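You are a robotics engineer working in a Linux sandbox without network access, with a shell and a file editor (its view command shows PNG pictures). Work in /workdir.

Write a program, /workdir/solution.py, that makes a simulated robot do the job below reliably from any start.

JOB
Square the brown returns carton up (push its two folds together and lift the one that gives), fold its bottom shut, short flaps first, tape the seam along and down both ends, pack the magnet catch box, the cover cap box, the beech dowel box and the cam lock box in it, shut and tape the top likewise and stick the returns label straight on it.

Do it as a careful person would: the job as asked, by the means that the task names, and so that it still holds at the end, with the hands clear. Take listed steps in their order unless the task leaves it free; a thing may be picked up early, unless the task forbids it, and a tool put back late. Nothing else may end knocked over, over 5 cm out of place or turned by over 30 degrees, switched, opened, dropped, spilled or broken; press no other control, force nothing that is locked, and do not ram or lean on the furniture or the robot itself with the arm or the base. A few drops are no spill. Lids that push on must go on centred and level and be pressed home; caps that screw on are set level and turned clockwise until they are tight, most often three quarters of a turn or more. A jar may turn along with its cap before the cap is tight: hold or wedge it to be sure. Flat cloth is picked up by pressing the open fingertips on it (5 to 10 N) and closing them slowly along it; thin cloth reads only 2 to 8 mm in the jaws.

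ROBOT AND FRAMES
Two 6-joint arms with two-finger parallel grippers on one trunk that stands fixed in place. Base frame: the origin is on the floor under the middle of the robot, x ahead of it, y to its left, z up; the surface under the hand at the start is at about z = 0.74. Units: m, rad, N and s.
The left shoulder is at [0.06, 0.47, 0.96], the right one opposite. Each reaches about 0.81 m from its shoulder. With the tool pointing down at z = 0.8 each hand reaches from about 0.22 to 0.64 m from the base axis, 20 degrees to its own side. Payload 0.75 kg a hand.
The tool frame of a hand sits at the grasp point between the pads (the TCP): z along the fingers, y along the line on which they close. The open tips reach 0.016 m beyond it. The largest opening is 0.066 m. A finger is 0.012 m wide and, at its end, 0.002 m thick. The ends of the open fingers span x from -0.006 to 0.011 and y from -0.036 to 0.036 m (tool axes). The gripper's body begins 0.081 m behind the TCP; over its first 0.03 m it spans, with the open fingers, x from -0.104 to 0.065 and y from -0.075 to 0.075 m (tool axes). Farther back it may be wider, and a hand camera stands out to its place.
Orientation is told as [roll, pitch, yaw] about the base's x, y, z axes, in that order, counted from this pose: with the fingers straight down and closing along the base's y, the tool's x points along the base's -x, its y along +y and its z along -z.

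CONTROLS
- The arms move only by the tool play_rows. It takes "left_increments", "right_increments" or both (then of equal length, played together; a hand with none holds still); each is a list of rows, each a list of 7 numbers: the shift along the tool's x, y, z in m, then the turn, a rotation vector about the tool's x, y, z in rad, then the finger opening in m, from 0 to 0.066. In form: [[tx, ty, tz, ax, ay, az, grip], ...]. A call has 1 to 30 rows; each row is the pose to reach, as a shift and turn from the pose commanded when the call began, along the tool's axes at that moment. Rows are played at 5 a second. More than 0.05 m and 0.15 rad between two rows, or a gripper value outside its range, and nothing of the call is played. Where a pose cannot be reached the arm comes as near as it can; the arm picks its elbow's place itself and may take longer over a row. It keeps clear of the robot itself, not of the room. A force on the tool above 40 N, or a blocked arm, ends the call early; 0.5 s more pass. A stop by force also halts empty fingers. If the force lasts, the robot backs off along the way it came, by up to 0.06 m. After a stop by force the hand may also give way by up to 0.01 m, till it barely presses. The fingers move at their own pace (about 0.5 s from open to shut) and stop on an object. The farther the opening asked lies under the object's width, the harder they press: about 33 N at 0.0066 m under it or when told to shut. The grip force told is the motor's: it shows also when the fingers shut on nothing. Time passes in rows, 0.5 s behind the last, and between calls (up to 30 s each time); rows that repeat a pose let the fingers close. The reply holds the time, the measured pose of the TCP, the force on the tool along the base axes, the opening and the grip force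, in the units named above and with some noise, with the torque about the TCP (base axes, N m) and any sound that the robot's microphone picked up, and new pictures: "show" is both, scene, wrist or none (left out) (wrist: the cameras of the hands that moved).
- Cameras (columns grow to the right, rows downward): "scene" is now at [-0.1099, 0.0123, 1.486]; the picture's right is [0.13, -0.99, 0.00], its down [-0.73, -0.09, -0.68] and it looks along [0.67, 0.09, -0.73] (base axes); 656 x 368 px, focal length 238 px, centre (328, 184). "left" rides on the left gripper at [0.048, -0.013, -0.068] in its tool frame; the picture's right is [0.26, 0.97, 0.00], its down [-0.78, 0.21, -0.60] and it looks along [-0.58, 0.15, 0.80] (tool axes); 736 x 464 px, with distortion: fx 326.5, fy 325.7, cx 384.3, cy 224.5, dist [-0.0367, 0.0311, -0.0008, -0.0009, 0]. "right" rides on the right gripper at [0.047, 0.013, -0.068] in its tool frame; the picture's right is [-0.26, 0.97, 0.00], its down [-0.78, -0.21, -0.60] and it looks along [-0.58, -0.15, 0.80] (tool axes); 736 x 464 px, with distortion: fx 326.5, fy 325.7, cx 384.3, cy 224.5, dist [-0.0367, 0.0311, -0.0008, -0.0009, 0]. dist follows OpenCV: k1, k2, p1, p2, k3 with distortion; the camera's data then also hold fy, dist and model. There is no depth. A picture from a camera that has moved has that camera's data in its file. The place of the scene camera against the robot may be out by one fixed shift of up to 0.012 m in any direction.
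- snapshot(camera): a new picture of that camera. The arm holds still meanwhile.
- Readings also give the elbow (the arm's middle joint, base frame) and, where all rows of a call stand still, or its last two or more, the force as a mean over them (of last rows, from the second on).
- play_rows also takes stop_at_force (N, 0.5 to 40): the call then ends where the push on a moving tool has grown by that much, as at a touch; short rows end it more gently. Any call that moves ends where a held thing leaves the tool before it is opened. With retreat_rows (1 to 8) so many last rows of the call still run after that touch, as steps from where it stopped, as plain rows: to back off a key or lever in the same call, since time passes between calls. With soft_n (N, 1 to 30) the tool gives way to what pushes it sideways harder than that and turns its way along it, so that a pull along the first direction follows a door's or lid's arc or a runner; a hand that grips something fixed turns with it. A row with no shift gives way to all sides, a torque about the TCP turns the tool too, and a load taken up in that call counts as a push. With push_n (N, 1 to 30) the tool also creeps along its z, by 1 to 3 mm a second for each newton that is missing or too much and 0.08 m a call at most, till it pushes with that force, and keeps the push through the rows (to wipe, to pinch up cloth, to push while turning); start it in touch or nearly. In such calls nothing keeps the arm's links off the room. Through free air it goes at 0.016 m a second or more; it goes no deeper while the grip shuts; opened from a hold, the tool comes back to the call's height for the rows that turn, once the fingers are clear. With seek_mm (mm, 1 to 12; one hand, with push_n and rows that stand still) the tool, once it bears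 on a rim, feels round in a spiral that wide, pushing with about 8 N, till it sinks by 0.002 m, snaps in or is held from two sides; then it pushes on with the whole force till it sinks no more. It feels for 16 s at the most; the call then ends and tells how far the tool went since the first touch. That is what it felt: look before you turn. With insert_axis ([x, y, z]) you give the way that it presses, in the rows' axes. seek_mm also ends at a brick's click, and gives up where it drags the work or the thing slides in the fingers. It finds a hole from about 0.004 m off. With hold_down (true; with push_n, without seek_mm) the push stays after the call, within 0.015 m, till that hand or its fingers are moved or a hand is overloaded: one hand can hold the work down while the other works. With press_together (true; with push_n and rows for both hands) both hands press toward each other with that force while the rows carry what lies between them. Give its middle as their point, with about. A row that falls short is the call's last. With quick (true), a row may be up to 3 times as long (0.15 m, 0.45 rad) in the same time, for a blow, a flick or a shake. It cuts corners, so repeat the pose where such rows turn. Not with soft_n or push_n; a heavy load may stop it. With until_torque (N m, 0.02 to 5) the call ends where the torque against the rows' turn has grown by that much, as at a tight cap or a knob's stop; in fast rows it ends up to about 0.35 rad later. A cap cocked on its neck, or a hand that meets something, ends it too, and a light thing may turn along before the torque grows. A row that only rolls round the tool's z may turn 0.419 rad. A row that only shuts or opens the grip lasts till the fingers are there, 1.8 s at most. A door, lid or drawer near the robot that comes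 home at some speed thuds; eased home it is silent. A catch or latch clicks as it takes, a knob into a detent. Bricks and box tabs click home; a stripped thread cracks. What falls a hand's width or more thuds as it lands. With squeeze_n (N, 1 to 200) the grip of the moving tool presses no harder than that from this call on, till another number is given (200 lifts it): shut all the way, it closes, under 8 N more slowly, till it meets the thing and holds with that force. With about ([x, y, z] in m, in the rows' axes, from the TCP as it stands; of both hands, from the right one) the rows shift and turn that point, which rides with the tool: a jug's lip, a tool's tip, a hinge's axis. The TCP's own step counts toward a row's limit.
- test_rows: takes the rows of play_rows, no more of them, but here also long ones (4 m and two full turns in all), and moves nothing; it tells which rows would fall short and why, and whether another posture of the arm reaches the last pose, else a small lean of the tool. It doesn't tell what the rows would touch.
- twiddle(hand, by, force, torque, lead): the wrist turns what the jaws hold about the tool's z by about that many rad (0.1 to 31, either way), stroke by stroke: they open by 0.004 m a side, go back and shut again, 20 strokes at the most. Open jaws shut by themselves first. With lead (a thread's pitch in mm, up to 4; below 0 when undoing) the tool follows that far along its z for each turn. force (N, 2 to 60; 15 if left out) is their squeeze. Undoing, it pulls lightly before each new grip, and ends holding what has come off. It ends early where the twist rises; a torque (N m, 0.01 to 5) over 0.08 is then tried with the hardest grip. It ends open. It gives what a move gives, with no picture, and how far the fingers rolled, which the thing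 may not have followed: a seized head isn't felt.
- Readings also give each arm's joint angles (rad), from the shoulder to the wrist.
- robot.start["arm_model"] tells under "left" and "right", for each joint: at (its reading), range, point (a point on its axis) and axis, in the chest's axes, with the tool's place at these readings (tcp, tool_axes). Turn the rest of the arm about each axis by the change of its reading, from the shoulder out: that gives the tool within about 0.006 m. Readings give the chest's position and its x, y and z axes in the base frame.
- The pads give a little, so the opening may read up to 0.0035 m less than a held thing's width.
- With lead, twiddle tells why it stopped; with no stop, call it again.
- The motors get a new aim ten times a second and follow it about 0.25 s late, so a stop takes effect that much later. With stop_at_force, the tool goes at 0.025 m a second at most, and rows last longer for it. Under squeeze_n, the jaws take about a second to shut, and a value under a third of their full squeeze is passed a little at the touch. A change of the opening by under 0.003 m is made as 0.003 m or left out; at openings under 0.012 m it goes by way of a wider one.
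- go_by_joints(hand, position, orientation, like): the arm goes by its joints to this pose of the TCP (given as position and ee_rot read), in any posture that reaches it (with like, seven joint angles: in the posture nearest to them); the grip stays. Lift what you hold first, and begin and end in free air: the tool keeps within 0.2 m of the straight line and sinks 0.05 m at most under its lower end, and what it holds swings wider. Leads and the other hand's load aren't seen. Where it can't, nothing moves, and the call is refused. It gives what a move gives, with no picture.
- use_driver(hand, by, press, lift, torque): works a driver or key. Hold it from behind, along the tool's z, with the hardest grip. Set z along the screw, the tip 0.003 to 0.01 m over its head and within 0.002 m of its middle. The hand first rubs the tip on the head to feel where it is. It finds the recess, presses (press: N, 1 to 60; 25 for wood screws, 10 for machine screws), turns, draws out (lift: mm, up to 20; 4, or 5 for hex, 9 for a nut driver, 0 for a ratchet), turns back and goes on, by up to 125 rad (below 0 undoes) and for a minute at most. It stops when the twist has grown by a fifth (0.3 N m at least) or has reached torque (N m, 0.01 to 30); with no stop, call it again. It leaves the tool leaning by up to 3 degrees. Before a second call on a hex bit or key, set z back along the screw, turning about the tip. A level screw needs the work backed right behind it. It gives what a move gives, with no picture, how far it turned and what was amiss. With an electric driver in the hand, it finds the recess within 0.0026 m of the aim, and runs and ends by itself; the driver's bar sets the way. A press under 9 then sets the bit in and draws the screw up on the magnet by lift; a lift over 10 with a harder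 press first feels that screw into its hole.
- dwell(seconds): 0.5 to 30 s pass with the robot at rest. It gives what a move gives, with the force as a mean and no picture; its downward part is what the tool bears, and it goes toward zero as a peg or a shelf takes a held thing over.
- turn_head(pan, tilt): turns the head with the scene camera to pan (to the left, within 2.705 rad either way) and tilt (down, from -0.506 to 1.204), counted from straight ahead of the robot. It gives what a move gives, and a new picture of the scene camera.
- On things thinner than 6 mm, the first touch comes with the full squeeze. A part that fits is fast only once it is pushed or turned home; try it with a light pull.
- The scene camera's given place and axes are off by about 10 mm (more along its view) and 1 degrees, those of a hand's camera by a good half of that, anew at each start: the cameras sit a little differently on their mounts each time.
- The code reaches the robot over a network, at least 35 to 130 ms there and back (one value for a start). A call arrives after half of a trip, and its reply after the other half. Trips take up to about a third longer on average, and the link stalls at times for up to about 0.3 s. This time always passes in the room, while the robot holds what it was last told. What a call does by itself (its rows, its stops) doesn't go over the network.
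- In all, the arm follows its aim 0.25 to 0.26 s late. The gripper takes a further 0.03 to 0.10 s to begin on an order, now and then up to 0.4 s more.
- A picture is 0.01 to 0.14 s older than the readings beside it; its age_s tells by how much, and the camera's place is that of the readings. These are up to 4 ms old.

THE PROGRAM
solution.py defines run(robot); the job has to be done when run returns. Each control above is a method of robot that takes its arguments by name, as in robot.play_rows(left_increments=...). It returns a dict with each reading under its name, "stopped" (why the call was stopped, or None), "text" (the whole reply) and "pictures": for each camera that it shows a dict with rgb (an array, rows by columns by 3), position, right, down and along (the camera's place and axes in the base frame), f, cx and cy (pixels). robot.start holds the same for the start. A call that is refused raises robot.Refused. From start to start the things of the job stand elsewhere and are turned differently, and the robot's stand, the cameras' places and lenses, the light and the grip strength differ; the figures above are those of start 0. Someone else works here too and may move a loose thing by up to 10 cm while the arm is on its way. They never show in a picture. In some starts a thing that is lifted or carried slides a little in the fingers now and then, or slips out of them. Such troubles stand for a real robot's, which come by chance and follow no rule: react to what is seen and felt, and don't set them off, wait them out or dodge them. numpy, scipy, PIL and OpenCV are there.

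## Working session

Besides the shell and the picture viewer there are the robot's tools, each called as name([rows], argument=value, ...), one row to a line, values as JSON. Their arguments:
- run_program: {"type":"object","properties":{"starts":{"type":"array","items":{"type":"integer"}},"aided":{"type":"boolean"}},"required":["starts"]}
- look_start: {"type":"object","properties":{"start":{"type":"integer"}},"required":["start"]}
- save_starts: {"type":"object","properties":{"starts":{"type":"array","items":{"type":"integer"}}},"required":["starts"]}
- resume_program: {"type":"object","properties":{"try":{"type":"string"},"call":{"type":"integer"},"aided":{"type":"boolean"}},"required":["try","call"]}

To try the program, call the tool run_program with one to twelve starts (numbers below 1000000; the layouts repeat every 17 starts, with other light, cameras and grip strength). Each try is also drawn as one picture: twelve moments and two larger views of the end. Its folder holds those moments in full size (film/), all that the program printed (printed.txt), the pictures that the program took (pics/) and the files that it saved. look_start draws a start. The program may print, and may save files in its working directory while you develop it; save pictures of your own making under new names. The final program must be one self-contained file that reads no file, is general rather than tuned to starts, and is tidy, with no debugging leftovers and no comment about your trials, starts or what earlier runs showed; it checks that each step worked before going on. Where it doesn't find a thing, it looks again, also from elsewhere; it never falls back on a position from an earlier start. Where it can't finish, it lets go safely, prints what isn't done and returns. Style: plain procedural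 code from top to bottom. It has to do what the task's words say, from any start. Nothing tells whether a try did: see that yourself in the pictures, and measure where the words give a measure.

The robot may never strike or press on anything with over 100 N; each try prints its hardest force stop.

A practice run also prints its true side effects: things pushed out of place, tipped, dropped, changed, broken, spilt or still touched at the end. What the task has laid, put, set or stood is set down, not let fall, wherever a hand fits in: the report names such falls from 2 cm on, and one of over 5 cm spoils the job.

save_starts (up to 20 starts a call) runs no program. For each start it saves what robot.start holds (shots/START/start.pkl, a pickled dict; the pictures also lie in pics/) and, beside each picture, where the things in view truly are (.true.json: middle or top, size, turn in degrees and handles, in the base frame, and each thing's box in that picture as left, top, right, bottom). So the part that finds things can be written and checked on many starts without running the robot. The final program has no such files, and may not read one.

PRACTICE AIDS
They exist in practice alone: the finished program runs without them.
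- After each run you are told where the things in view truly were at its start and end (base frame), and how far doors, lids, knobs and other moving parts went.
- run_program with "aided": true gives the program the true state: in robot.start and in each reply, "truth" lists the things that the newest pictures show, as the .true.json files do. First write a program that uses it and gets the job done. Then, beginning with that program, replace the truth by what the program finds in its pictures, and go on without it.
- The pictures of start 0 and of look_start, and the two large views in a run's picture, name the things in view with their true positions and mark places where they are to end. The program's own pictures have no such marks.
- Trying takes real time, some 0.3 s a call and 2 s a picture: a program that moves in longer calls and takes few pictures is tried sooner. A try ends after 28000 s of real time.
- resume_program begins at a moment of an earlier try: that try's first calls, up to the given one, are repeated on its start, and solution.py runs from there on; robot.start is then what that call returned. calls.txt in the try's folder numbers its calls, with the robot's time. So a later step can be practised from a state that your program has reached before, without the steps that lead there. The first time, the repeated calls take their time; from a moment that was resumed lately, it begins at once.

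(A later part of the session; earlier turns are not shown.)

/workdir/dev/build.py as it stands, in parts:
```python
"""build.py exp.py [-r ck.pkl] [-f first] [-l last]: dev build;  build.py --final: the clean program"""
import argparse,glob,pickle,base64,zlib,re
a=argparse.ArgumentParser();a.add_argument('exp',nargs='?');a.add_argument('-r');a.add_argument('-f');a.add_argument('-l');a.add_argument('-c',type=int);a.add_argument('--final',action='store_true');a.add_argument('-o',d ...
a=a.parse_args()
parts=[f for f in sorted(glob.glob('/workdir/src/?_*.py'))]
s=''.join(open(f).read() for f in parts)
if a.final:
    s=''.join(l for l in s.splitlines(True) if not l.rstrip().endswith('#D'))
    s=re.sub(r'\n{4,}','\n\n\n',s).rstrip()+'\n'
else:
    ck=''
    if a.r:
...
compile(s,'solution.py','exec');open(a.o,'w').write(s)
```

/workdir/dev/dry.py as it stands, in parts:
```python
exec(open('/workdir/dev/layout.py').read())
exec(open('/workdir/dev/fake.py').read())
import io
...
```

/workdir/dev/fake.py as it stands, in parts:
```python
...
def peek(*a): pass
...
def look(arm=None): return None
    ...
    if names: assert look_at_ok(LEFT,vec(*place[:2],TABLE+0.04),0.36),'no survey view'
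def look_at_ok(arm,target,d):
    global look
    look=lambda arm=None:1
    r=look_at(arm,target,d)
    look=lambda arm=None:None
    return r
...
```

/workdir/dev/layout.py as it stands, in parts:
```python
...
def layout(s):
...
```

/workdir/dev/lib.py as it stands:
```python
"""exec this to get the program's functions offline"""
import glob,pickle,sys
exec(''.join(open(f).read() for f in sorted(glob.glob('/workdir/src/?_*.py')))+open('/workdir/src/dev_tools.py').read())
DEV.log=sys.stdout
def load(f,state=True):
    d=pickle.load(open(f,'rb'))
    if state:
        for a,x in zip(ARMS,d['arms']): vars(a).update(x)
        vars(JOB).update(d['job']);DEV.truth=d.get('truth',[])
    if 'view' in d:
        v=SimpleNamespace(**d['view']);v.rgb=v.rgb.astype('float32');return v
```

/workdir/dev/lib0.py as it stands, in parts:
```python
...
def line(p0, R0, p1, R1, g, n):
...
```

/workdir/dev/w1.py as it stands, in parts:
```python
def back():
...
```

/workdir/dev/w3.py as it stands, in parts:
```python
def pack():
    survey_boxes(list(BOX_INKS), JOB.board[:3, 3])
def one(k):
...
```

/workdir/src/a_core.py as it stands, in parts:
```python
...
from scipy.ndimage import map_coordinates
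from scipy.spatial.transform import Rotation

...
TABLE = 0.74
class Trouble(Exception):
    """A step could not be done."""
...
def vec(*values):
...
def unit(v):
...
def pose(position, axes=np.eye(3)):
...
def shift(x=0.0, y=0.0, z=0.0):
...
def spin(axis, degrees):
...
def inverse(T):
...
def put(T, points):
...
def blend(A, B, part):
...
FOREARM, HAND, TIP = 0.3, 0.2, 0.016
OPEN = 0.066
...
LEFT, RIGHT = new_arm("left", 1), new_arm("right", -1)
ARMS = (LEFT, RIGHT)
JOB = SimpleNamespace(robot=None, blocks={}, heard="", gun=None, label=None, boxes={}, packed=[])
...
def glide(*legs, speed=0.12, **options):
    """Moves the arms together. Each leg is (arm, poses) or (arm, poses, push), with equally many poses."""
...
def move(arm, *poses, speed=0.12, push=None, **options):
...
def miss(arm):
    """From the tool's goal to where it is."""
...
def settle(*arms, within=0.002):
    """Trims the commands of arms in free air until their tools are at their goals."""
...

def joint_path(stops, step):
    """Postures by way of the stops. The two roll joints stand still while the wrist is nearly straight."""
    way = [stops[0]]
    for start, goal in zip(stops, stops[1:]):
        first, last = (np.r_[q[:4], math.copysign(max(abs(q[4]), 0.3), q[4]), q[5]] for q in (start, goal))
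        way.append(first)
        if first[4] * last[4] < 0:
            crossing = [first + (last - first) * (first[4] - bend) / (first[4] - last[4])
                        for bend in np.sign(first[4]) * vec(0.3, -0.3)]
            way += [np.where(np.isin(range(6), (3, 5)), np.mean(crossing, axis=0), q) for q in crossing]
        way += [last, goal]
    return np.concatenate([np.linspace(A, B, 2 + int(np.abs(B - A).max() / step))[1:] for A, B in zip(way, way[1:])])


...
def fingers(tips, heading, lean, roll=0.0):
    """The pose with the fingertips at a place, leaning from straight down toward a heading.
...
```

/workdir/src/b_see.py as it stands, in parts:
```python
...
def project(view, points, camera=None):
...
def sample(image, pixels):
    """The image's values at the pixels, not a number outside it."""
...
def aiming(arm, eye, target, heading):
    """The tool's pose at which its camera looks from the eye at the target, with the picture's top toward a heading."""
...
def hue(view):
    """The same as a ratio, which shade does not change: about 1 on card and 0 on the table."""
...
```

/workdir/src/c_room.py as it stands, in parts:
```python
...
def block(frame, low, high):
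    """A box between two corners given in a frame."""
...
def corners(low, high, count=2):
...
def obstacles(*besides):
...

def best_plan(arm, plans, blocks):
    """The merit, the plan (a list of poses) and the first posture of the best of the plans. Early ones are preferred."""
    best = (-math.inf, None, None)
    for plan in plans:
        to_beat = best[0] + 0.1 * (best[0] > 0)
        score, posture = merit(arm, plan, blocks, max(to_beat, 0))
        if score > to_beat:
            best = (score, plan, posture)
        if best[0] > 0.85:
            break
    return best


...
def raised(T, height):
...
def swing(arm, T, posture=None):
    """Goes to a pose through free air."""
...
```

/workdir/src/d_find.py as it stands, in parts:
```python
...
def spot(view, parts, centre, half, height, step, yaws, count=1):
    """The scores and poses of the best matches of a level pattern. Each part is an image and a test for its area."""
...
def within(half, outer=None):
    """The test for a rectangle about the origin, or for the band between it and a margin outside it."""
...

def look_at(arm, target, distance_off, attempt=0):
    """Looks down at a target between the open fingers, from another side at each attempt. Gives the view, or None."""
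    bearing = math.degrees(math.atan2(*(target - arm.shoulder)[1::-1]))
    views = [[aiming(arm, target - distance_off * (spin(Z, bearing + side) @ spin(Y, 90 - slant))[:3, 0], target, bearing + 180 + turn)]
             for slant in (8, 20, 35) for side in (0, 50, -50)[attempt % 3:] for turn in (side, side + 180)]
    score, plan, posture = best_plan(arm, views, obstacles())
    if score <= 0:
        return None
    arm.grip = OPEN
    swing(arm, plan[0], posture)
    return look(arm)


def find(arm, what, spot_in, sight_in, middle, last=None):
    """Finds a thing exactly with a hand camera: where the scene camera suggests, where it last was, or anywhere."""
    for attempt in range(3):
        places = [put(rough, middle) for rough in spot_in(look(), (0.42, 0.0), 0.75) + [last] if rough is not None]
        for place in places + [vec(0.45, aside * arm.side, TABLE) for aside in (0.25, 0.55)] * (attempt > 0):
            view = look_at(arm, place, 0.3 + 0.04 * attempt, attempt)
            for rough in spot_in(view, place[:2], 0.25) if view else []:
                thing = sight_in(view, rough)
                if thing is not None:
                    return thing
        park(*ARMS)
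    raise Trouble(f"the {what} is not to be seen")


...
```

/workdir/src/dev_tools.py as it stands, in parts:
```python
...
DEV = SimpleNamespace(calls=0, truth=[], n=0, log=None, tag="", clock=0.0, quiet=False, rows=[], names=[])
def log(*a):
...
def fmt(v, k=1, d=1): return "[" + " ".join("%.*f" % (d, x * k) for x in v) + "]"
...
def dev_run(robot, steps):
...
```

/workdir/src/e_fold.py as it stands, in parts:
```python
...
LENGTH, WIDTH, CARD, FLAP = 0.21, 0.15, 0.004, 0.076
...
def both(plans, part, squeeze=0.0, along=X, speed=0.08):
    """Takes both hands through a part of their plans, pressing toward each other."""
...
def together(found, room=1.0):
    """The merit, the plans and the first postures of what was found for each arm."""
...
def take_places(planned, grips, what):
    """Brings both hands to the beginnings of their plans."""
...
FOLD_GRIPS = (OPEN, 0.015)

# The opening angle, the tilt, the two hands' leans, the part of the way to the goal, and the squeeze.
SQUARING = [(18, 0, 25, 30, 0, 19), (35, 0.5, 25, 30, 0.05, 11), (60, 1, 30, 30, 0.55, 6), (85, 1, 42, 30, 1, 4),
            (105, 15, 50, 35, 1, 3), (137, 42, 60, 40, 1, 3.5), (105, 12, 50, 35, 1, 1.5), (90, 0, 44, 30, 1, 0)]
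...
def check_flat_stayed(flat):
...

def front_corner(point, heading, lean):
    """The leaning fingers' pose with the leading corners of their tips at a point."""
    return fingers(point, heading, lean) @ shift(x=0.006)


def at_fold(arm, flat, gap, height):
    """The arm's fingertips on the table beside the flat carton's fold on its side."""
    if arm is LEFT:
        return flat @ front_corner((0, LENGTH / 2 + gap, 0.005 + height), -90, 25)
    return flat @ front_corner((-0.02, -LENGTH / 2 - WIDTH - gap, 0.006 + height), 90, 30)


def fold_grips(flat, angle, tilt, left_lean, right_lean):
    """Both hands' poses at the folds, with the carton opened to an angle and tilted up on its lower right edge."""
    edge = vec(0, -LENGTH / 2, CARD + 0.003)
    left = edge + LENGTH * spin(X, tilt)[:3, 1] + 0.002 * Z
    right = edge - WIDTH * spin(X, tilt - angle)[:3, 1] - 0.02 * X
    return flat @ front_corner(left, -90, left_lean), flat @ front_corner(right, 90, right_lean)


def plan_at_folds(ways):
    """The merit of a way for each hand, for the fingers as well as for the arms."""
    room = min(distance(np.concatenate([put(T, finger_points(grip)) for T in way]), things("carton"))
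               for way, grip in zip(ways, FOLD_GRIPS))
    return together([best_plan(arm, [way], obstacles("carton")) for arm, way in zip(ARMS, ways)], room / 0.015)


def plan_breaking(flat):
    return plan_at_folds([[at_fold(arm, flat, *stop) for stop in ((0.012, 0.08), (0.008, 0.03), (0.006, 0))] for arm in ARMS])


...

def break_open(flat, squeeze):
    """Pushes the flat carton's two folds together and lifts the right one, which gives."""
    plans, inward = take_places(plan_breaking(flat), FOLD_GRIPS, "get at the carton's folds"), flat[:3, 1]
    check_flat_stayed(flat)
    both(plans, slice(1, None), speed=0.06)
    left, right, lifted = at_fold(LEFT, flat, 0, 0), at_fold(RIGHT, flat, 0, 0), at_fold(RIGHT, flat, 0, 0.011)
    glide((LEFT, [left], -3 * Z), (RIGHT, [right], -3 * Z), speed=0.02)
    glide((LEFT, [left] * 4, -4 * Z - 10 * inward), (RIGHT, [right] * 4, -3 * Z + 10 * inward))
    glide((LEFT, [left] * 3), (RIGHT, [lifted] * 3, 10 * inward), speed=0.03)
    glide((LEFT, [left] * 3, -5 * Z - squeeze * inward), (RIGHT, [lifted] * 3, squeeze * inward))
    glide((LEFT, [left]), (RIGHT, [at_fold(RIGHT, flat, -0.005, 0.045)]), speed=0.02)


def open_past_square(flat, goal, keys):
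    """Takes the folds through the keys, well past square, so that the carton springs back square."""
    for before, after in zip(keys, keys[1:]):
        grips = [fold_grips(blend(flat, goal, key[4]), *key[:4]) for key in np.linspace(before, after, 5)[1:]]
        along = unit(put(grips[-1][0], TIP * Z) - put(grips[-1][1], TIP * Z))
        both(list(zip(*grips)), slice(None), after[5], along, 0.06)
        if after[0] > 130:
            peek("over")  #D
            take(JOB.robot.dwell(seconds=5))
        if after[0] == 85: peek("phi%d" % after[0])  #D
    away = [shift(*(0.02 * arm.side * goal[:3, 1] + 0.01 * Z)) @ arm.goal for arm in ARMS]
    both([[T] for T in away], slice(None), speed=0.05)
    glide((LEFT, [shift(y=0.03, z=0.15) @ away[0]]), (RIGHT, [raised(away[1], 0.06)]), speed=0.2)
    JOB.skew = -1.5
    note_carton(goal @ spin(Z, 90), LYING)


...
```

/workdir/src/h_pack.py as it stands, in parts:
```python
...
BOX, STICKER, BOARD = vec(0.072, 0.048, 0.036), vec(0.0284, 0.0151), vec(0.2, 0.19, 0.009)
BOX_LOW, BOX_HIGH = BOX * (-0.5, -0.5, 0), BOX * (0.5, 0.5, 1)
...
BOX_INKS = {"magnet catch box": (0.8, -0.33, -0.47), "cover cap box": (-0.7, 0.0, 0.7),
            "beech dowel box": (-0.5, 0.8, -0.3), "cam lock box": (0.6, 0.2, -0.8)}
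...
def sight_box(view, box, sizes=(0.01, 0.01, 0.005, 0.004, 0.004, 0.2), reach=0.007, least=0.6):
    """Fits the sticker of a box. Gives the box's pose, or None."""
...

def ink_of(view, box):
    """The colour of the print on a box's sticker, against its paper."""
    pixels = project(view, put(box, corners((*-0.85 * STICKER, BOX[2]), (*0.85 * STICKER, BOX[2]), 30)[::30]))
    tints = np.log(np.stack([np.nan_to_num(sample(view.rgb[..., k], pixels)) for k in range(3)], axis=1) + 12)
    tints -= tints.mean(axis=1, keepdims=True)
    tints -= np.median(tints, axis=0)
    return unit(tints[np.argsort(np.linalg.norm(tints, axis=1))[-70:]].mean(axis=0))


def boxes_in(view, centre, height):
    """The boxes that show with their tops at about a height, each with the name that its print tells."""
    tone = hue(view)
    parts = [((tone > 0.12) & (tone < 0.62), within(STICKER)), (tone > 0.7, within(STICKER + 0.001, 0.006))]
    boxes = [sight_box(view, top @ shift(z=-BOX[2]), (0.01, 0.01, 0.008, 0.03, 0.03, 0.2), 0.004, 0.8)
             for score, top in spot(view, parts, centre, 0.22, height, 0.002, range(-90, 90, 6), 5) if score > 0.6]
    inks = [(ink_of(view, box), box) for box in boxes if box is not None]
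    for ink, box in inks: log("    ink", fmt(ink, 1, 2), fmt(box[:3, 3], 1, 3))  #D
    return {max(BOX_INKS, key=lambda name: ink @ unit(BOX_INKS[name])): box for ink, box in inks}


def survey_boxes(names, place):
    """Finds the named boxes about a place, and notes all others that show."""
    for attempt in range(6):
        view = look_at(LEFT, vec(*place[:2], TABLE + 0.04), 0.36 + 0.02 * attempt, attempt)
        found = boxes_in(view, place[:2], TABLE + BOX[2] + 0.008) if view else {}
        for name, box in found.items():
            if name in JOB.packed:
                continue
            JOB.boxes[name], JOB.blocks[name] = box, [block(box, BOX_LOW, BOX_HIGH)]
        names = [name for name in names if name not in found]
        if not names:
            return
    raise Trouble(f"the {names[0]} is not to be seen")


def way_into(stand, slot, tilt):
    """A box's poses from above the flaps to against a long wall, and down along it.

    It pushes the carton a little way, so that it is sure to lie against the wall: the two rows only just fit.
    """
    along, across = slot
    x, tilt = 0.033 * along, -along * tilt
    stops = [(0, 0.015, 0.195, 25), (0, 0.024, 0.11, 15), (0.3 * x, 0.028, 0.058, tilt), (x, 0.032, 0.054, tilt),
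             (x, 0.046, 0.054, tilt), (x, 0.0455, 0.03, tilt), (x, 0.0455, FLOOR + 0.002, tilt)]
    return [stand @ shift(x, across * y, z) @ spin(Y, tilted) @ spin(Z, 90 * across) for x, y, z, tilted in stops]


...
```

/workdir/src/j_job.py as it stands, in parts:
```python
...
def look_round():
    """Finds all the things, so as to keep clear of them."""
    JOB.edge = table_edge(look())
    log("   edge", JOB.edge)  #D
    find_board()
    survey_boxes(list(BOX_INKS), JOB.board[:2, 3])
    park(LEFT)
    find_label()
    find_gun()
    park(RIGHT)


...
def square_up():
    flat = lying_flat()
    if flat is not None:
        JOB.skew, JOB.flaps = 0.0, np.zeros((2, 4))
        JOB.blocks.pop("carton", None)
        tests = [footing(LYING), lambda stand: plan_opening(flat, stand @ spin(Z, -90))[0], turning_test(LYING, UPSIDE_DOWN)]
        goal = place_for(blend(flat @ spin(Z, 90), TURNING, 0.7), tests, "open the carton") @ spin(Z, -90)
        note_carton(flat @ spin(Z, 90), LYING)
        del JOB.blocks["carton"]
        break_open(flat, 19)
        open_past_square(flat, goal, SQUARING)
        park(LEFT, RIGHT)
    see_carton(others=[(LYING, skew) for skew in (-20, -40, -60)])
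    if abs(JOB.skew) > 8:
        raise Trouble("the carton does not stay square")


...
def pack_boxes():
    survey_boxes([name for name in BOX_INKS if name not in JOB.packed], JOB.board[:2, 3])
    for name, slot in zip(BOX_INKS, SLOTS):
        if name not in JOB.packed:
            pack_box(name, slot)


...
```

View /workdir/dev/v.png

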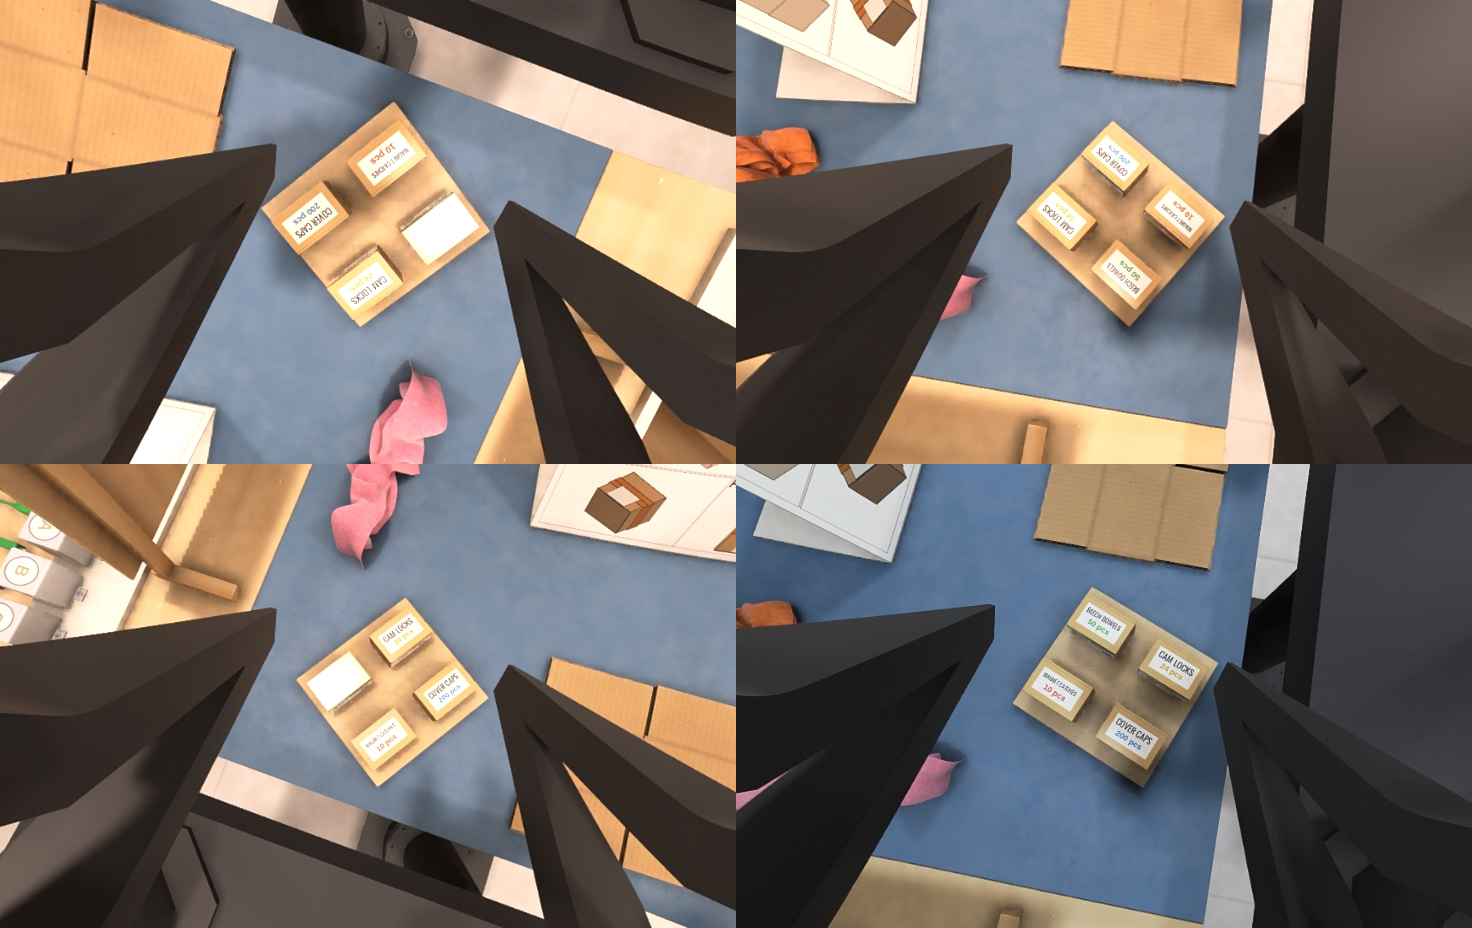

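```bash
cd /workdir
cat > dev/u2.py <<'EOF'
def touch():
    for roll, grip, leans in ((0, 0.0, (0, 12, 25, 40, 55)), (180, 0.0, (12, 25, 40)), (0, OPEN, (0, 25)), (90, 0.0, (15, 30, 42))):
        for lean in leans:
            at = lambda z: fingers((0.36, -0.30, TABLE + z), 45, lean, roll)
            RIGHT.grip = grip
            try: swing(RIGHT, at(0.04))
            except Trouble as e: log("no", roll, lean); continue
            move(RIGHT, at(0.014), speed=0.06); settle(RIGHT)
            out = []
            for z in (0.010, 0.007, 0.005, 0.003, 0.001, -0.001):
                move(RIGHT, at(z), at(z), speed=0.02)
                out.append(1000 * (put(RIGHT.pose, TIP * Z)[2] - TABLE))
                if out[-1] - 1000 * z > 2.6: break
            log("TOUCH roll", roll, "grip", grip, "lean", lean, fmt(out), fmt(RIGHT.force, 1, 0))
            move(RIGHT, at(0.04))
def run(robot): dev_run(robot, [touch])
EOF
python3 dev/build.py dev/u2.py -r runs/074_start3/ck_square_up.pkl -f touch
```

```text
resume 074_start3 call 73
```

resume_program(try="074_start3", call=73, aided=true)

```text
start 3: the program ran to its end; ended at 418 s after 238 calls; force stops 1, the hardest at 45 N; side effects: none; picture: runs/075_start3/film.png
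truly, at the start (base frame, m): brown returns carton middle [0.41, 0.005, 0.742], turned -90.0 degrees; magnet catch box middle [0.447, 0.315, 0.767], turned 159.0 degrees; brown returns carton inside top [0.365, 0.005, 0.818], turned -90.0 degrees; cover cap box middle [0.35, 0.353, 0.767], turned 159.0 degrees; beech dowel box middle [0.412, 0.225, 0.767], turned 159.0 degrees; cam lock box middle [0.315, 0.263, 0.767], turned 159.0 degrees; returns label middle [0.514, -0.335, 0.815], turned -90.0 degrees; returns board middle [0.381, 0.289, 0.744], turned 159.0 degrees; brown returns carton back bottom flap middle [0.321, -0.145, 0.751], turned to 0.0 degrees (shut 90.0, open 0.0); brown returns carton front bottom flap middle [0.321, 0.005, 0.742], turned to 0.0 degrees (shut 90.0, open 0.0); brown returns carton back wall middle [0.41, -0.145, 0.751], turned to 178.0 degrees (shut 90.0, open 0.0); brown returns carton left bottom flap middle [0.325, 0.035, 0.748], turned to 0.0 degrees (shut 90.0, open 0.0); brown returns carton left wall middle [0.41, 0.035, 0.748], turned to 2.0 degrees (shut 90.0, open 0.0); brown returns carton back top flap middle [0.499, -0.145, 0.751], turned to 0.0 degrees (shut 90.0, open 0.0); brown returns carton front top flap middle [0.499, 0.005, 0.742], turned to 0.0 degrees (shut 90.0, open 0.0); brown returns carton left top flap middle [0.495, 0.035, 0.748], turned to 0.0 degrees (shut 90.0, open 0.0)
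truly, at the end (base frame, m): brown returns carton middle [0.41, 0.005, 0.742], turned -90.0 degrees; magnet catch box middle [0.447, 0.315, 0.767], turned 159.0 degrees; brown returns carton inside top [0.365, 0.005, 0.818], turned -90.0 degrees; cover cap box middle [0.35, 0.353, 0.767], turned 159.0 degrees; beech dowel box middle [0.412, 0.225, 0.767], turned 159.0 degrees; cam lock box middle [0.315, 0.263, 0.767], turned 159.0 degrees; returns label middle [0.514, -0.335, 0.815], turned -90.0 degrees; brown returns carton right bottom flap middle [0.325, -0.175, 0.744], turned to -0.0 degrees (shut 90.0, open 0.0); brown returns carton right wall middle [0.41, -0.175, 0.744], turned to 2.0 degrees (shut 90.0, open 0.0); brown returns carton back bottom flap middle [0.321, -0.145, 0.751], turned to 0.0 degrees (shut 90.0, open 0.0); brown returns carton back wall middle [0.41, -0.145, 0.751], turned to 178.0 degrees (shut 90.0, open 0.0); label feeder middle [0.54, -0.335, 0.777], turned -90.0 degrees; red tape gun middle [0.439, -0.47, 0.769], turned 0.0 degrees; brown returns carton right top flap middle [0.495, -0.175, 0.744], turned to -0.0 degrees (shut 90.0, open 0.0); brown returns carton back top flap middle [0.499, -0.145, 0.751], turned to 0.0 degrees (shut 90.0, open 0.0); brown returns carton front bottom flap middle [0.321, 0.005, 0.742], turned to 0.0 degrees (shut 90.0, open 0.0)
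truly, parts that move: brown returns carton back bottom flap turns from 90 (shut) to 0 (open) degrees: 0 at the start, 0 to 0 on the way, 0 at the end; brown returns carton front bottom flap turns from 90 (shut) to 0 (open) degrees: 0 at the start, 0 to 0 on the way, 0 at the end; brown returns carton back wall turns from 90 (shut) to 0 (open) degrees: 178 at the start, 178 to 178 on the way, 178 at the end; brown returns carton left bottom flap turns from 90 (shut) to 0 (open) degrees: 0 at the start, 0 to 0 on the way, 0 at the end; brown returns carton left wall turns from 90 (shut) to 0 (open) degrees: 2 at the start, 2 to 2 on the way, 2 at the end; brown returns carton back top flap turns from 90 (shut) to 0 (open) degrees: 0 at the start, 0 to 0 on the way, 0 at the end; brown returns carton front top flap turns from 90 (shut) to 0 (open) degrees: 0 at the start, 0 to 0 on the way, 0 at the end; brown returns carton left top flap turns from 90 (shut) to 0 (open) degrees: 0 at the start, 0 to 0 on the way, 0 at the end
```

```bash
cd /workdir; grep -v "^    [0-9]* [lr] p" runs/075_start3/log.txt | cut -c1-150
```

```text
== touch call 73 t=0 real 0
TOUCH roll 0 grip 0.0 lean 0 [9.3 6.9 5.7 2.6 1.5 1.5] [-4 -4 13]
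TOUCH roll 0 grip 0.0 lean 12 [9.6 6.6 4.5 3.2 3.3 3.3] [-8 -7 23]
TOUCH roll 0 grip 0.0 lean 25 [11.5 8.3 5.9 5.1 4.8] [-16 -6 19]
    route 3 0.0 [0.034 0.01 ]
TOUCH roll 0 grip 0.0 lean 40 [10.2 8.9 7.3 6.8] [-16 -7 26]
    route 2 0.0 [ 0.008 -0.003]
TOUCH roll 0 grip 0.0 lean 55 [11.0 9.2 8.9] [-10 -8 19]
    route 2 0.0 [-0.002  0.039]
TOUCH roll 180 grip 0.0 lean 12 [8.4 6.8 4.4 1.9 2.0 2.0] [-9 -4 22]
TOUCH roll 180 grip 0.0 lean 25 [11.2 7.1 6.0 3.9 2.6 2.8] [-13 -6 16]
    route 2 -0.0 [0.036 0.023]
TOUCH roll 180 grip 0.0 lean 40 [10.1 7.0 6.0 3.4 3.0 3.4] [-12 -10 23]
    route 2 0.0 [0.018 0.04 ]
TOUCH roll 0 grip 0.066 lean 0 [9.3 7.2 4.8 4.1 1.7 1.7] [-3 -2 13]
    !! stopped in row 2 (right hand): the force on the tool passed its limit at 45 N (the readings are from after the stop); the commanded pose is now
   TROUBLE stopped in row 2 (right hand): the force on the tool passed its limit at 45 N (the readings are from after the stop); the commanded pose is
TOUCH roll 0 grip 0.0 lean 0 [9.6 7.2 5.1 2.0 1.7 1.7] [-2 -3 16]
TOUCH roll 0 grip 0.0 lean 12 [9.8 7.2 5.4 3.5 2.9 2.9] [-8 -4 22]
TOUCH roll 0 grip 0.0 lean 25 [10.4 8.0 7.1 5.2 4.8] [-14 -8 18]
    route 3 0.0 [0.034 0.01 ]
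TOUCH roll 0 grip 0.0 lean 40 [9.5 7.5 7.4 6.9] [-18 -14 32]
    route 2 0.0 [ 0.01  -0.003]
TOUCH roll 0 grip 0.0 lean 55 [11.3 9.2 9.2] [-8 -2 15]
    route 2 -0.002 [-0.005  0.039]
TOUCH roll 180 grip 0.0 lean 12 [9.9 7.4 4.8 3.0 2.1 1.4] [-10 -8 24]
TOUCH roll 180 grip 0.0 lean 25 [10.8 8.0 6.8 4.8 2.4 2.8] [-15 -6 21]
    route 2 -0.0 [0.037 0.023]
TOUCH roll 180 grip 0.0 lean 40 [11.9 8.5 6.1 3.7 3.3 2.9] [-15 -11 25]
    route 2 0.0 [0.019 0.04 ]
TOUCH roll 0 grip 0.066 lean 0 [8.8 6.4 5.0 2.6 1.5 1.5] [-2 -3 16]
TOUCH roll 0 grip 0.066 lean 25 [11.6 7.5 5.8 5.8] [-13 -7 16]
    route 2 0.001 [0.033 0.031]
TOUCH roll 90 grip 0.0 lean 15 [10.3 5.9 3.9 2.6 1.7 1.7] [-8 -6 18]
TOUCH roll 90 grip 0.0 lean 30 [9.5 7.9 7.0 4.0 2.7 1.6] [-10 -3 15]
TOUCH roll 90 grip 0.0 lean 42 [12.0 8.1 7.3 3.9 2.0 2.7] [-10 -5 18]
== end call 311 t=418 real 274
```

```bash
cd /workdir
python3 - <<'EOF'
import re
p='/workdir/src/a_core.py';s=open(p).read()
s=s.replace('''def joint_path(stops, step):''','''def give_way(arm, way):
    """Moves the tool's goal, along a way, to where the tool is."""
    arm.goal = pose(unit(way) * (miss(arm) @ unit(way))) @ arm.goal


def feel(*legs):
    """Moves each arm, given with a step, on by such steps until something holds it back. That is then its goal."""
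    for _ in range(14):
        free = [(arm, step) for arm, step in legs if miss(arm) @ step > -1.7 * (step @ step)]
        if not free:
            for arm, step in legs:
                give_way(arm, step)
            return
        glide(*((arm, [pose(step) @ arm.goal]) for arm, step in free))
    raise Trouble("the fingers feel nothing where they should")


def joint_path(stops, step):''')
open(p,'w').write(s)
p='/workdir/src/e_fold.py';s=open(p).read()
a=s.index('def front_corner');b=s.index('def plan_at_folds')
s=s[:a]+'''def front_corner(point, heading, lean):
    """The leaning fingers' pose with the leading corners of their tips at a point."""
    return fingers(point, heading, lean) @ shift(x=0.003)


def at_fold(arm, flat, gap, height):
    """The arm's fingertips beside the flat carton's fold on its side, at a height over the table."""
    if arm is LEFT:
        return flat @ front_corner((0, 0.1025 + gap, 0.006 + height), -90, 25)
    return flat @ front_corner((-0.02, -0.2524 - gap, 0.007 + height), 90, 30)


def fold_grips(flat, angle, tilt, left_lean, right_lean):
    """Both hands' poses at the folds, with the carton opened to an angle and tilted up on its lower right edge."""
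    edge = vec(0, -LENGTH / 2, CARD + 0.0015)
    left = edge + LENGTH * spin(X, tilt)[:3, 1] + 0.002 * Z
    right = edge - WIDTH * spin(X, tilt - angle)[:3, 1] - 0.02 * X
    return flat @ front_corner(left, -90, left_lean), flat @ front_corner(right, 90, right_lean)


'''+s[b:]
s=s.replace("for stop in ((0.012, 0.08), (0.008, 0.03), (0.006, 0))]","for stop in ((0.012, 0.08), (0.008, 0.03), (0.005, 0.003))]")
a=s.index('def break_open');b=s.index('def open_past_square')
s=s[:a]+'''def between_tips():
    return put(LEFT.pose, TIP * Z) - put(RIGHT.pose, TIP * Z)


def break_open(flat):
    """Pushes the flat carton's two folds together and lifts the right one, until it gives. Gives the carton's pose.

    The left fingertips stand on the table; the right ones are level with the middle of their fold.
    """
    plans, inward = take_places(plan_breaking(flat), FOLD_GRIPS, "get at the carton's folds"), flat[:3, 1]
    check_flat_stayed(flat)
    both(plans, slice(1, None), speed=0.06)
    settle(LEFT, RIGHT)
    feel((LEFT, -0.0015 * Z), (RIGHT, -0.0015 * Z))
    log("   TOUCH", [round(1000 * (arm.goal - at_fold(arm, flat, 0, 0))[2, 3], 1) for arm in ARMS])  #D
    glide((LEFT, [LEFT.goal] * 2, -4 * Z), (RIGHT, [raised(RIGHT.goal, 0.004)] * 2))
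    feel((RIGHT, 0.003 * inward))
    span = np.linalg.norm(between_tips())
    log("   SPAN %.1f" % (1000 * span), fmt(miss(LEFT), 1000), fmt(miss(RIGHT), 1000))  #D
    for lift, squeeze in BREAKING:
        along = unit(between_tips())
        give_way(RIGHT, along)
        lifted = pose(lift * unit(Z - along * along[2])) @ RIGHT.goal
        glide((LEFT, [LEFT.goal] * 3, -4 * Z - squeeze * along),
              (RIGHT, [blend(RIGHT.goal, lifted, part) for part in (0.33, 0.67, 1)], squeeze * along))
        log("   B", squeeze, "h %.0f" % (-1000 * between_tips()[2]), "shrunk %.1f" % (1000 * (span - np.linalg.norm(between_tips()))), fmt(miss(LEFT), 1000), fmt(miss(RIGHT), 1000), "F", fmt(LEFT.force, 1, 0), fmt(RIGHT.force, 1, 0)); peek("b")  #D
        if np.linalg.norm(between_tips()) < span - 0.007:
            return flat @ shift(y=(LEFT.pose - at_fold(LEFT, flat, 0, 0))[:3, 3] @ inward)
    raise Trouble("the carton does not open")


'''+s[b:]
s=s.replace('''# The opening angle, the tilt, the two hands' leans''','''# By how much the right fold is lifted, step by step, and how hard the folds are pushed together.
BREAKING = [(0, 10), (0.008, 14), (0.012, 16), (0.015, 18), (0.015, 18), (0.01, 20), (0, 22), (0, 24), (0, 26), (0, 28)]

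# The opening angle, the tilt, the two hands' leans''')
s=s.replace("SQUARING = [(18, 0, 25, 30, 0, 19), (35, 0.5, 25, 30, 0.05, 11)","SQUARING = [(22, 0, 25, 30, 0, 16), (35, 0.5, 25, 30, 0.05, 11)")
open(p,'w').write(s)
p='/workdir/src/j_job.py';s=open(p).read()
s=s.replace('''        break_open(flat, 19)
        open_past_square(flat, goal, SQUARING)''','''        open_past_square(break_open(flat), goal, SQUARING)''')
open(p,'w').write(s)
EOF
grep -n "CARD + 0.0015" src/e_fold.py
```

```text
187:    edge = vec(0, -LENGTH / 2, CARD + 0.0015)
```

```bash
cd /workdir; python3 - <<'EOF'
p='/workdir/src/h_pack.py';s=open(p).read()
a=s.index('def ink_of');b=s.index('def way_into')
s=s[:a]+'''def ink_of(view, box):
    """The colour of the print on a box's sticker, against its paper. The sticker's margin is left out."""
    reach = STICKER * (0.6, 0.72)
    pixels = project(view, put(box, corners((*-reach, BOX[2]), (*reach, BOX[2]), 30)[::30]))
    tints = np.log(np.stack([np.nan_to_num(sample(view.rgb[..., k], pixels)) for k in range(3)], axis=1) + 12)
    tints -= np.median(tints[tints.sum(axis=1) >= np.median(tints.sum(axis=1))], axis=0)
    tints -= tints.mean(axis=1, keepdims=True)
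    return unit(tints[np.argsort(np.linalg.norm(tints, axis=1))[-70:]].mean(axis=0) + 1e-9 * X)


def boxes_in(view, centre, height):
    """The boxes that show with their tops at about a height."""
    tone = hue(view)
    parts = [((tone > 0.12) & (tone < 0.62), within(STICKER)), (tone > 0.7, within(STICKER + 0.001, 0.006))]
    boxes = [sight_box(view, top @ shift(z=-BOX[2]), (0.01, 0.01, 0.008, 0.03, 0.03, 0.2), 0.004, 0.8)
             for score, top in spot(view, parts, centre, 0.22, height, 0.002, range(-90, 90, 6), 6) if score > 0.6]
    return [box for box in boxes if box is not None]


def apart(A, B):
    return np.linalg.norm((A - B)[:2, 3])


def in_carton(box):
    return "carton" in JOB.blocks and np.all(np.abs(put(inverse(JOB.stand), box[:3, 3])[:2]) < (LENGTH / 2, WIDTH / 2))


def survey_boxes(wanted, place):
    """Finds the boxes that are not yet packed, at least the wanted ones, and tells them apart by print and last place."""
    names, seen = [name for name in BOX_INKS if name not in JOB.packed], []
    for attempt in range(7):
        centre = (place, JOB.board[:3, 3])[attempt % 2][:2]
        view = look_at(LEFT, vec(*centre, TABLE + 0.04), 0.36, attempt)
        for box in boxes_in(view, centre, TABLE + BOX[2] + 0.008) if view else []:
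            log("    ink", fmt(ink_of(view, box), 1, 2), fmt(box[:3, 3], 1, 3))  #D
            same = [inks for other, inks in seen if apart(box, other) < 0.03]
            if not in_carton(box):
                seen = [each for each in seen if apart(box, each[0]) >= 0.03] + [(box, sum(same, [ink_of(view, box)]))]
        fits = [[np.mean(inks, axis=0) @ unit(BOX_INKS[name]) + (name in JOB.boxes and apart(box, JOB.boxes[name]) < 0.012)
                 for box, inks in seen] for name in names]
        found = {names[row]: seen[column][0] for row, column in zip(*linear_sum_assignment(fits, maximize=True))}
        if len(found) == len(names) or (attempt > 2 and all(name in found for name in wanted)):
            for name, box in found.items():
                JOB.boxes[name], JOB.blocks[name] = box, [block(box, BOX_LOW, BOX_HIGH)]
            return
    raise Trouble("a box is not to be seen")


'''+s[b:]
open(p,'w').write(s)
p='/workdir/src/a_core.py';s=open(p).read()
s=s.replace("from scipy.spatial","from scipy.optimize import linear_sum_assignment\nfrom scipy.spatial")
open(p,'w').write(s)
p='/workdir/src/c_room.py';s=open(p).read()
a=s.index('def look_at');b=s.index('def find(')
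s=s[:a]+'''def look_at(arm, target, distance_off, attempt=0):
    """Looks down at a target between the open fingers, from another side at each attempt. Gives the view, or None."""
    bearing = math.degrees(math.atan2(*(target - arm.shoulder)[1::-1]))
    slants = [(8, 0), (24, 55), (24, -55), (34, 0), (16, 110), (16, -110), (20, 0)]
    views = [[aiming(arm, target - distance_off * (spin(Z, bearing + side) @ spin(Y, 90 - slant))[:3, 0], target, bearing + turn)]
             for slant, side in np.roll(slants, -attempt, axis=0) for turn in (180 + 0.6 * side, 0.6 * side)]
    score, plan, posture = best_plan(arm, views, obstacles(), 0.4)
    if score <= 0:
        return None
    arm.grip = OPEN
    swing(arm, plan[0], posture)
    return look(arm)


'''+s[b:]
s=s.replace('def best_plan(arm, plans, blocks):','def best_plan(arm, plans, blocks, enough=0.85):').replace("if best[0] > 0.85:","if best[0] > enough:")
open(p,'w').write(s)
p='/workdir/src/j_job.py';s=open(p).read()
s=s.replace("survey_boxes(list(BOX_INKS), JOB.board[:2, 3])","survey_boxes(list(BOX_INKS), JOB.board[:3, 3])").replace("if name not in JOB.packed], JOB.board[:2, 3])","if name not in JOB.packed], JOB.board[:3, 3])")
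open(p,'w').write(s)
EOF
cat > dev/u3.py <<'EOF'
exec(open('/workdir/dev/lib.py').read())
import os
for f in [g for a in sys.argv[1:] for g in sorted(glob.glob(a))]:
    v=load(f);DEV.log=open(os.devnull,'w');out=[]
    for b in boxes_in(v,JOB.board[:2,3],TABLE+BOX[2]+0.008):
        i=ink_of(v,b);t=min((t for t in DEV.truth if t['name'].endswith(' box')),key=lambda t:np.linalg.norm(np.array(t['centre'][:2])-b[:2,3]),default={'name':'?'})
        out.append('%s:%s%s'%(t['name'][:3],max(BOX_INKS,key=lambda n:i@unit(BOX_INKS[n]))[:3],fmt(i,10,0)))
    print(f[5:22],' '.join(sorted(out)))
EOF
python3 dev/u3.py 'runs/074_start3/v02[567]l*' 'runs/074_start0/v02[5-9]l*' 'runs/074_start0/v030l*'
```

```text
074_start3/v025l_ bee:bee[-6 8 -2] cam:cam[6 2 -8] mag:mag[8 -3 -5]
074_start3/v026l_ bee:bee[-6 8 -2] cam:cam[6 2 -8] mag:mag[8 -3 -5]
074_start3/v027l_ bee:bee[-6 8 -2] cam:cam[6 2 -8] cov:cov[-7 -0 7] mag:mag[8 -3 -5]
074_start0/v025l_ cam:cam[4 4 -8] cov:cov[-1 -6 8] mag:mag[8 -2 -6]
074_start0/v026l_ cam:cam[5 3 -8] cov:cov[-6 -1 8] mag:mag[8 -3 -5]
074_start0/v027l_ bee:cam[1 7 -7] cam:cam[5 3 -8] cov:mag[8 -1 -6] mag:mag[8 -3 -5]
074_start0/v028l_ cam:cam[5 3 -8] cov:cov[-5 -3 8] mag:mag[8 -2 -6]
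074_start0/v029l_ cam:cam[5 3 -8] cov:mag[8 -3 -5] mag:mag[8 -2 -6]
074_start0/v030l_ bee:cam[2 6 -8] cam:cam[4 4 -8] cov:mag[8 -1 -6] mag:mag[8 -2 -6]Traceback (most recent call last):
  File "<stdin>", line 57, in <module>
ValueError: substring not found
```

```bash
cd /workdir; python3 - <<'EOF'
p='/workdir/src/d_find.py';s=open(p).read()
a=s.index('def look_at');b=s.index('def find(')
s=s[:a]+'''def look_at(arm, target, distance_off, attempt=0):
    """Looks down at a target between the open fingers, from another side at each attempt. Gives the view, or None."""
    bearing = math.degrees(math.atan2(*(target - arm.shoulder)[1::-1]))
    slants = [(8, 0), (24, 55), (24, -55), (34, 0), (16, 110), (16, -110), (20, 0)]
    views = [[aiming(arm, target - distance_off * (spin(Z, bearing + side) @ spin(Y, 90 - slant))[:3, 0], target, bearing + turn)]
             for slant, side in np.roll(slants, -attempt, axis=0) for turn in (180 + 0.6 * side, 0.6 * side)]
    score, plan, posture = best_plan(arm, views, obstacles(), 0.4)
    if score <= 0:
        return None
    arm.grip = OPEN
    swing(arm, plan[0], posture)
    return look(arm)


'''+s[b:]
open(p,'w').write(s)
p='/workdir/src/c_room.py';s=open(p).read()
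s=s.replace('def best_plan(arm, plans, blocks):','def best_plan(arm, plans, blocks, enough=0.85):').replace("if best[0] > 0.85:","if best[0] > enough:")
open(p,'w').write(s)
p='/workdir/src/j_job.py';s=open(p).read()
s=s.replace("survey_boxes(list(BOX_INKS), JOB.board[:2, 3])","survey_boxes(list(BOX_INKS), JOB.board[:3, 3])").replace("if name not in JOB.packed], JOB.board[:2, 3])","if name not in JOB.packed], JOB.board[:3, 3])")
open(p,'w').write(s)
p='/workdir/src/h_pack.py';s=open(p).read()
a=s.index('def ink_of');b=s.index('def boxes_in')
s=s[:a]+'''def ink_of(view, box):
    """The colour of the count on a box's sticker, against that of the name, which is black and takes more ink."""
    reach = STICKER * (0.8, 0.78)
    pixels = project(view, put(box, corners((*-reach, BOX[2]), (*reach, BOX[2]), 40)[::40])).reshape(40, 40, 2)
    colours = np.stack([np.nan_to_num(sample(view.rgb[..., k], pixels)) for k in range(3)], axis=-1)
    taken = np.percentile(colours, 80, axis=(0, 1)) - colours
    lines = [(half * (half.max(axis=-1, keepdims=True) > 15)).sum(axis=(0, 1)) + 1 for half in (taken[:, :19], taken[:, 21:])]
    count, name = sorted(lines, key=sum)
    log("     lines", count.round(), name.round())  #D
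    return unit(name / name.sum() - count / count.sum() + 1e-9)


'''+s[b:]
open(p,'w').write(s)
EOF
python3 dev/u3.py 'runs/074_start3/v02[567]l*' 'runs/074_start0/v02[5-9]l*' 'runs/074_start0/v030l*'
```

```text
074_start3/v025l_ bee:bee[-6 8 -2] cam:cam[6 1 -8] mag:mag[8 -3 -5]
074_start3/v026l_ bee:bee[-5 8 -3] cam:cam[6 1 -8] mag:mag[8 -3 -5]
074_start3/v027l_ bee:bee[-5 8 -3] cam:cam[6 1 -8] cov:cov[-7 -0 7] mag:mag[8 -3 -5]
074_start0/v025l_ cam:cam[4 5 -8] cov:cov[-6 -1 8] mag:mag[8 -1 -6]
074_start0/v026l_ cam:cam[4 4 -8] cov:cov[-7 -1 7] mag:mag[8 -2 -6]
074_start0/v027l_ bee:bee[-4 8 -4] cam:cam[4 4 -8] cov:cov[-7 1 7] mag:mag[8 -3 -5]
074_start0/v028l_ cam:cam[4 4 -8] cov:cov[-7 0 7] mag:mag[8 -2 -6]
074_start0/v029l_ cam:cam[4 4 -8] cov:cov[-7 1 7] mag:mag[8 -2 -6]
074_start0/v030l_ bee:bee[-5 8 -4] cam:cam[3 5 -8] cov:cov[-7 1 7] mag:mag[8 -3 -5]
```

```bash
cd /workdir; cat > dev/u4.py <<'EOF'
exec(open('/workdir/dev/layout.py').read())
S=700
tiles=[]
for s in map(int,sys.argv[1:]):
    t=layout(s);im=np.full((330,560,3),255,'uint8');S=480
    px=lambda p:(int(280-p[1]*S+ -20),int(330-(p[0]-0.1)*S))
    for k in np.arange(-0.6,0.61,0.1): cv2.line(im,px((0.1,k)),px((0.8,k)),(230,230,230))
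    for k in np.arange(0.1,0.8,0.1): cv2.line(im,px((k,-.7)),px((k,.7)),(230,230,230))
    cv2.line(im,px((JOB.edge,-.7)),px((JOB.edge,.7)),(255,0,0));cv2.line(im,px((.195,-.7)),px((.195,.7)),(0,0,0));cv2.line(im,px((0.1,0)),px((0.8,0)),(180,180,180))
    for n,bl in JOB.blocks.items():
        for f,h in bl:
            P=put(inverse(f),[(h[0],h[1],0),(-h[0],h[1],0),(-h[0],-h[1],0),(h[0],-h[1],0)]);cv2.polylines(im,[np.array([px(p) for p in P])],True,(0,0,200))
            if n.endswith('box'): cv2.putText(im,n[:2],px(inverse(f)[:3,3]+vec(-.008,.018,0)),0,0.4,(0,0,0))
    cv2.polylines(im,[np.array([px(p) for p in put(JOB.flat,[(-.127,-.253,0),(.127,-.253,0),(.127,.103,0),(-.127,.103,0)])])],True,(0,120,0))
    cv2.putText(im,str(s),(5,20),0,0.7,(0,0,0),2);tiles.append(im)
while len(tiles)%3: tiles.append(tiles[0]*0+255)
cv2.imwrite('/workdir/dev/v.png',np.vstack([np.hstack(tiles[k:k+3]) for k in range(0,len(tiles),3)]))
EOF
python3 dev/u4.py 8 10 12 13 14 5; for s in 8 10 12 13 14; do echo "-- $s"; grep -E "PLACE|ready|choose|FAIL" dev/dry_$s.txt | tail -9 | cut -c4-70 | paste -sd'|' ; done
```

```text
-- 8
PLACE get at the carton's folds -inf |L squaring the carton up: there is no room to get at the carton's f
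-- 10
ready turn the carton 0.85|PLACE pack the carton 0.50 (0.365 -0.010 133)|PLACE turn the carton 0.13 (0.355 -0.040 93)|ready turn the carton 0.13|PLACE turn the carton 0.44 (0.370 -0.040 79)|ready turn the carton 0.44|ready pack the carton -inf|PLACE pack the carton -inf |L opening the top: there is no room to pack the carton
-- 12
ready turn the carton 0.58|PLACE pack the carton 0.50 (0.365 -0.010 133)|PLACE turn the carton 0.13 (0.355 -0.080 93)|ready turn the carton 0.13|PLACE turn the carton 0.44 (0.370 -0.060 79)|ready turn the carton 0.44|ready pack the carton -inf|PLACE pack the carton -inf |L opening the top: there is no room to pack the carton
-- 13
ready turn the carton 0.34|ready pack the carton -inf|PLACE pack the carton 0.48 (0.335 -0.010 147)|ready pack the carton 0.62|choose left the magnet catch box 0.91 0|choose left the cover cap box 1.0 0|choose left the beech dowel box 0.5 0|choose left the cam lock box -1.09 0|L packing the boxes: the left arm finds no way to the cam lock box
-- 14
ready turn the carton 0.91|PLACE pack the carton 0.20 (0.365 -0.010 133)|PLACE turn the carton 0.33 (0.370 -0.080 107)|ready turn the carton 0.33|ready pack the carton -inf|PLACE pack the carton 0.20 (0.365 -0.010 133)|ready pack the carton 0.20|choose left the magnet catch box -0.85 1|L packing the boxes: the left arm finds no way to the magnet catch 
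```

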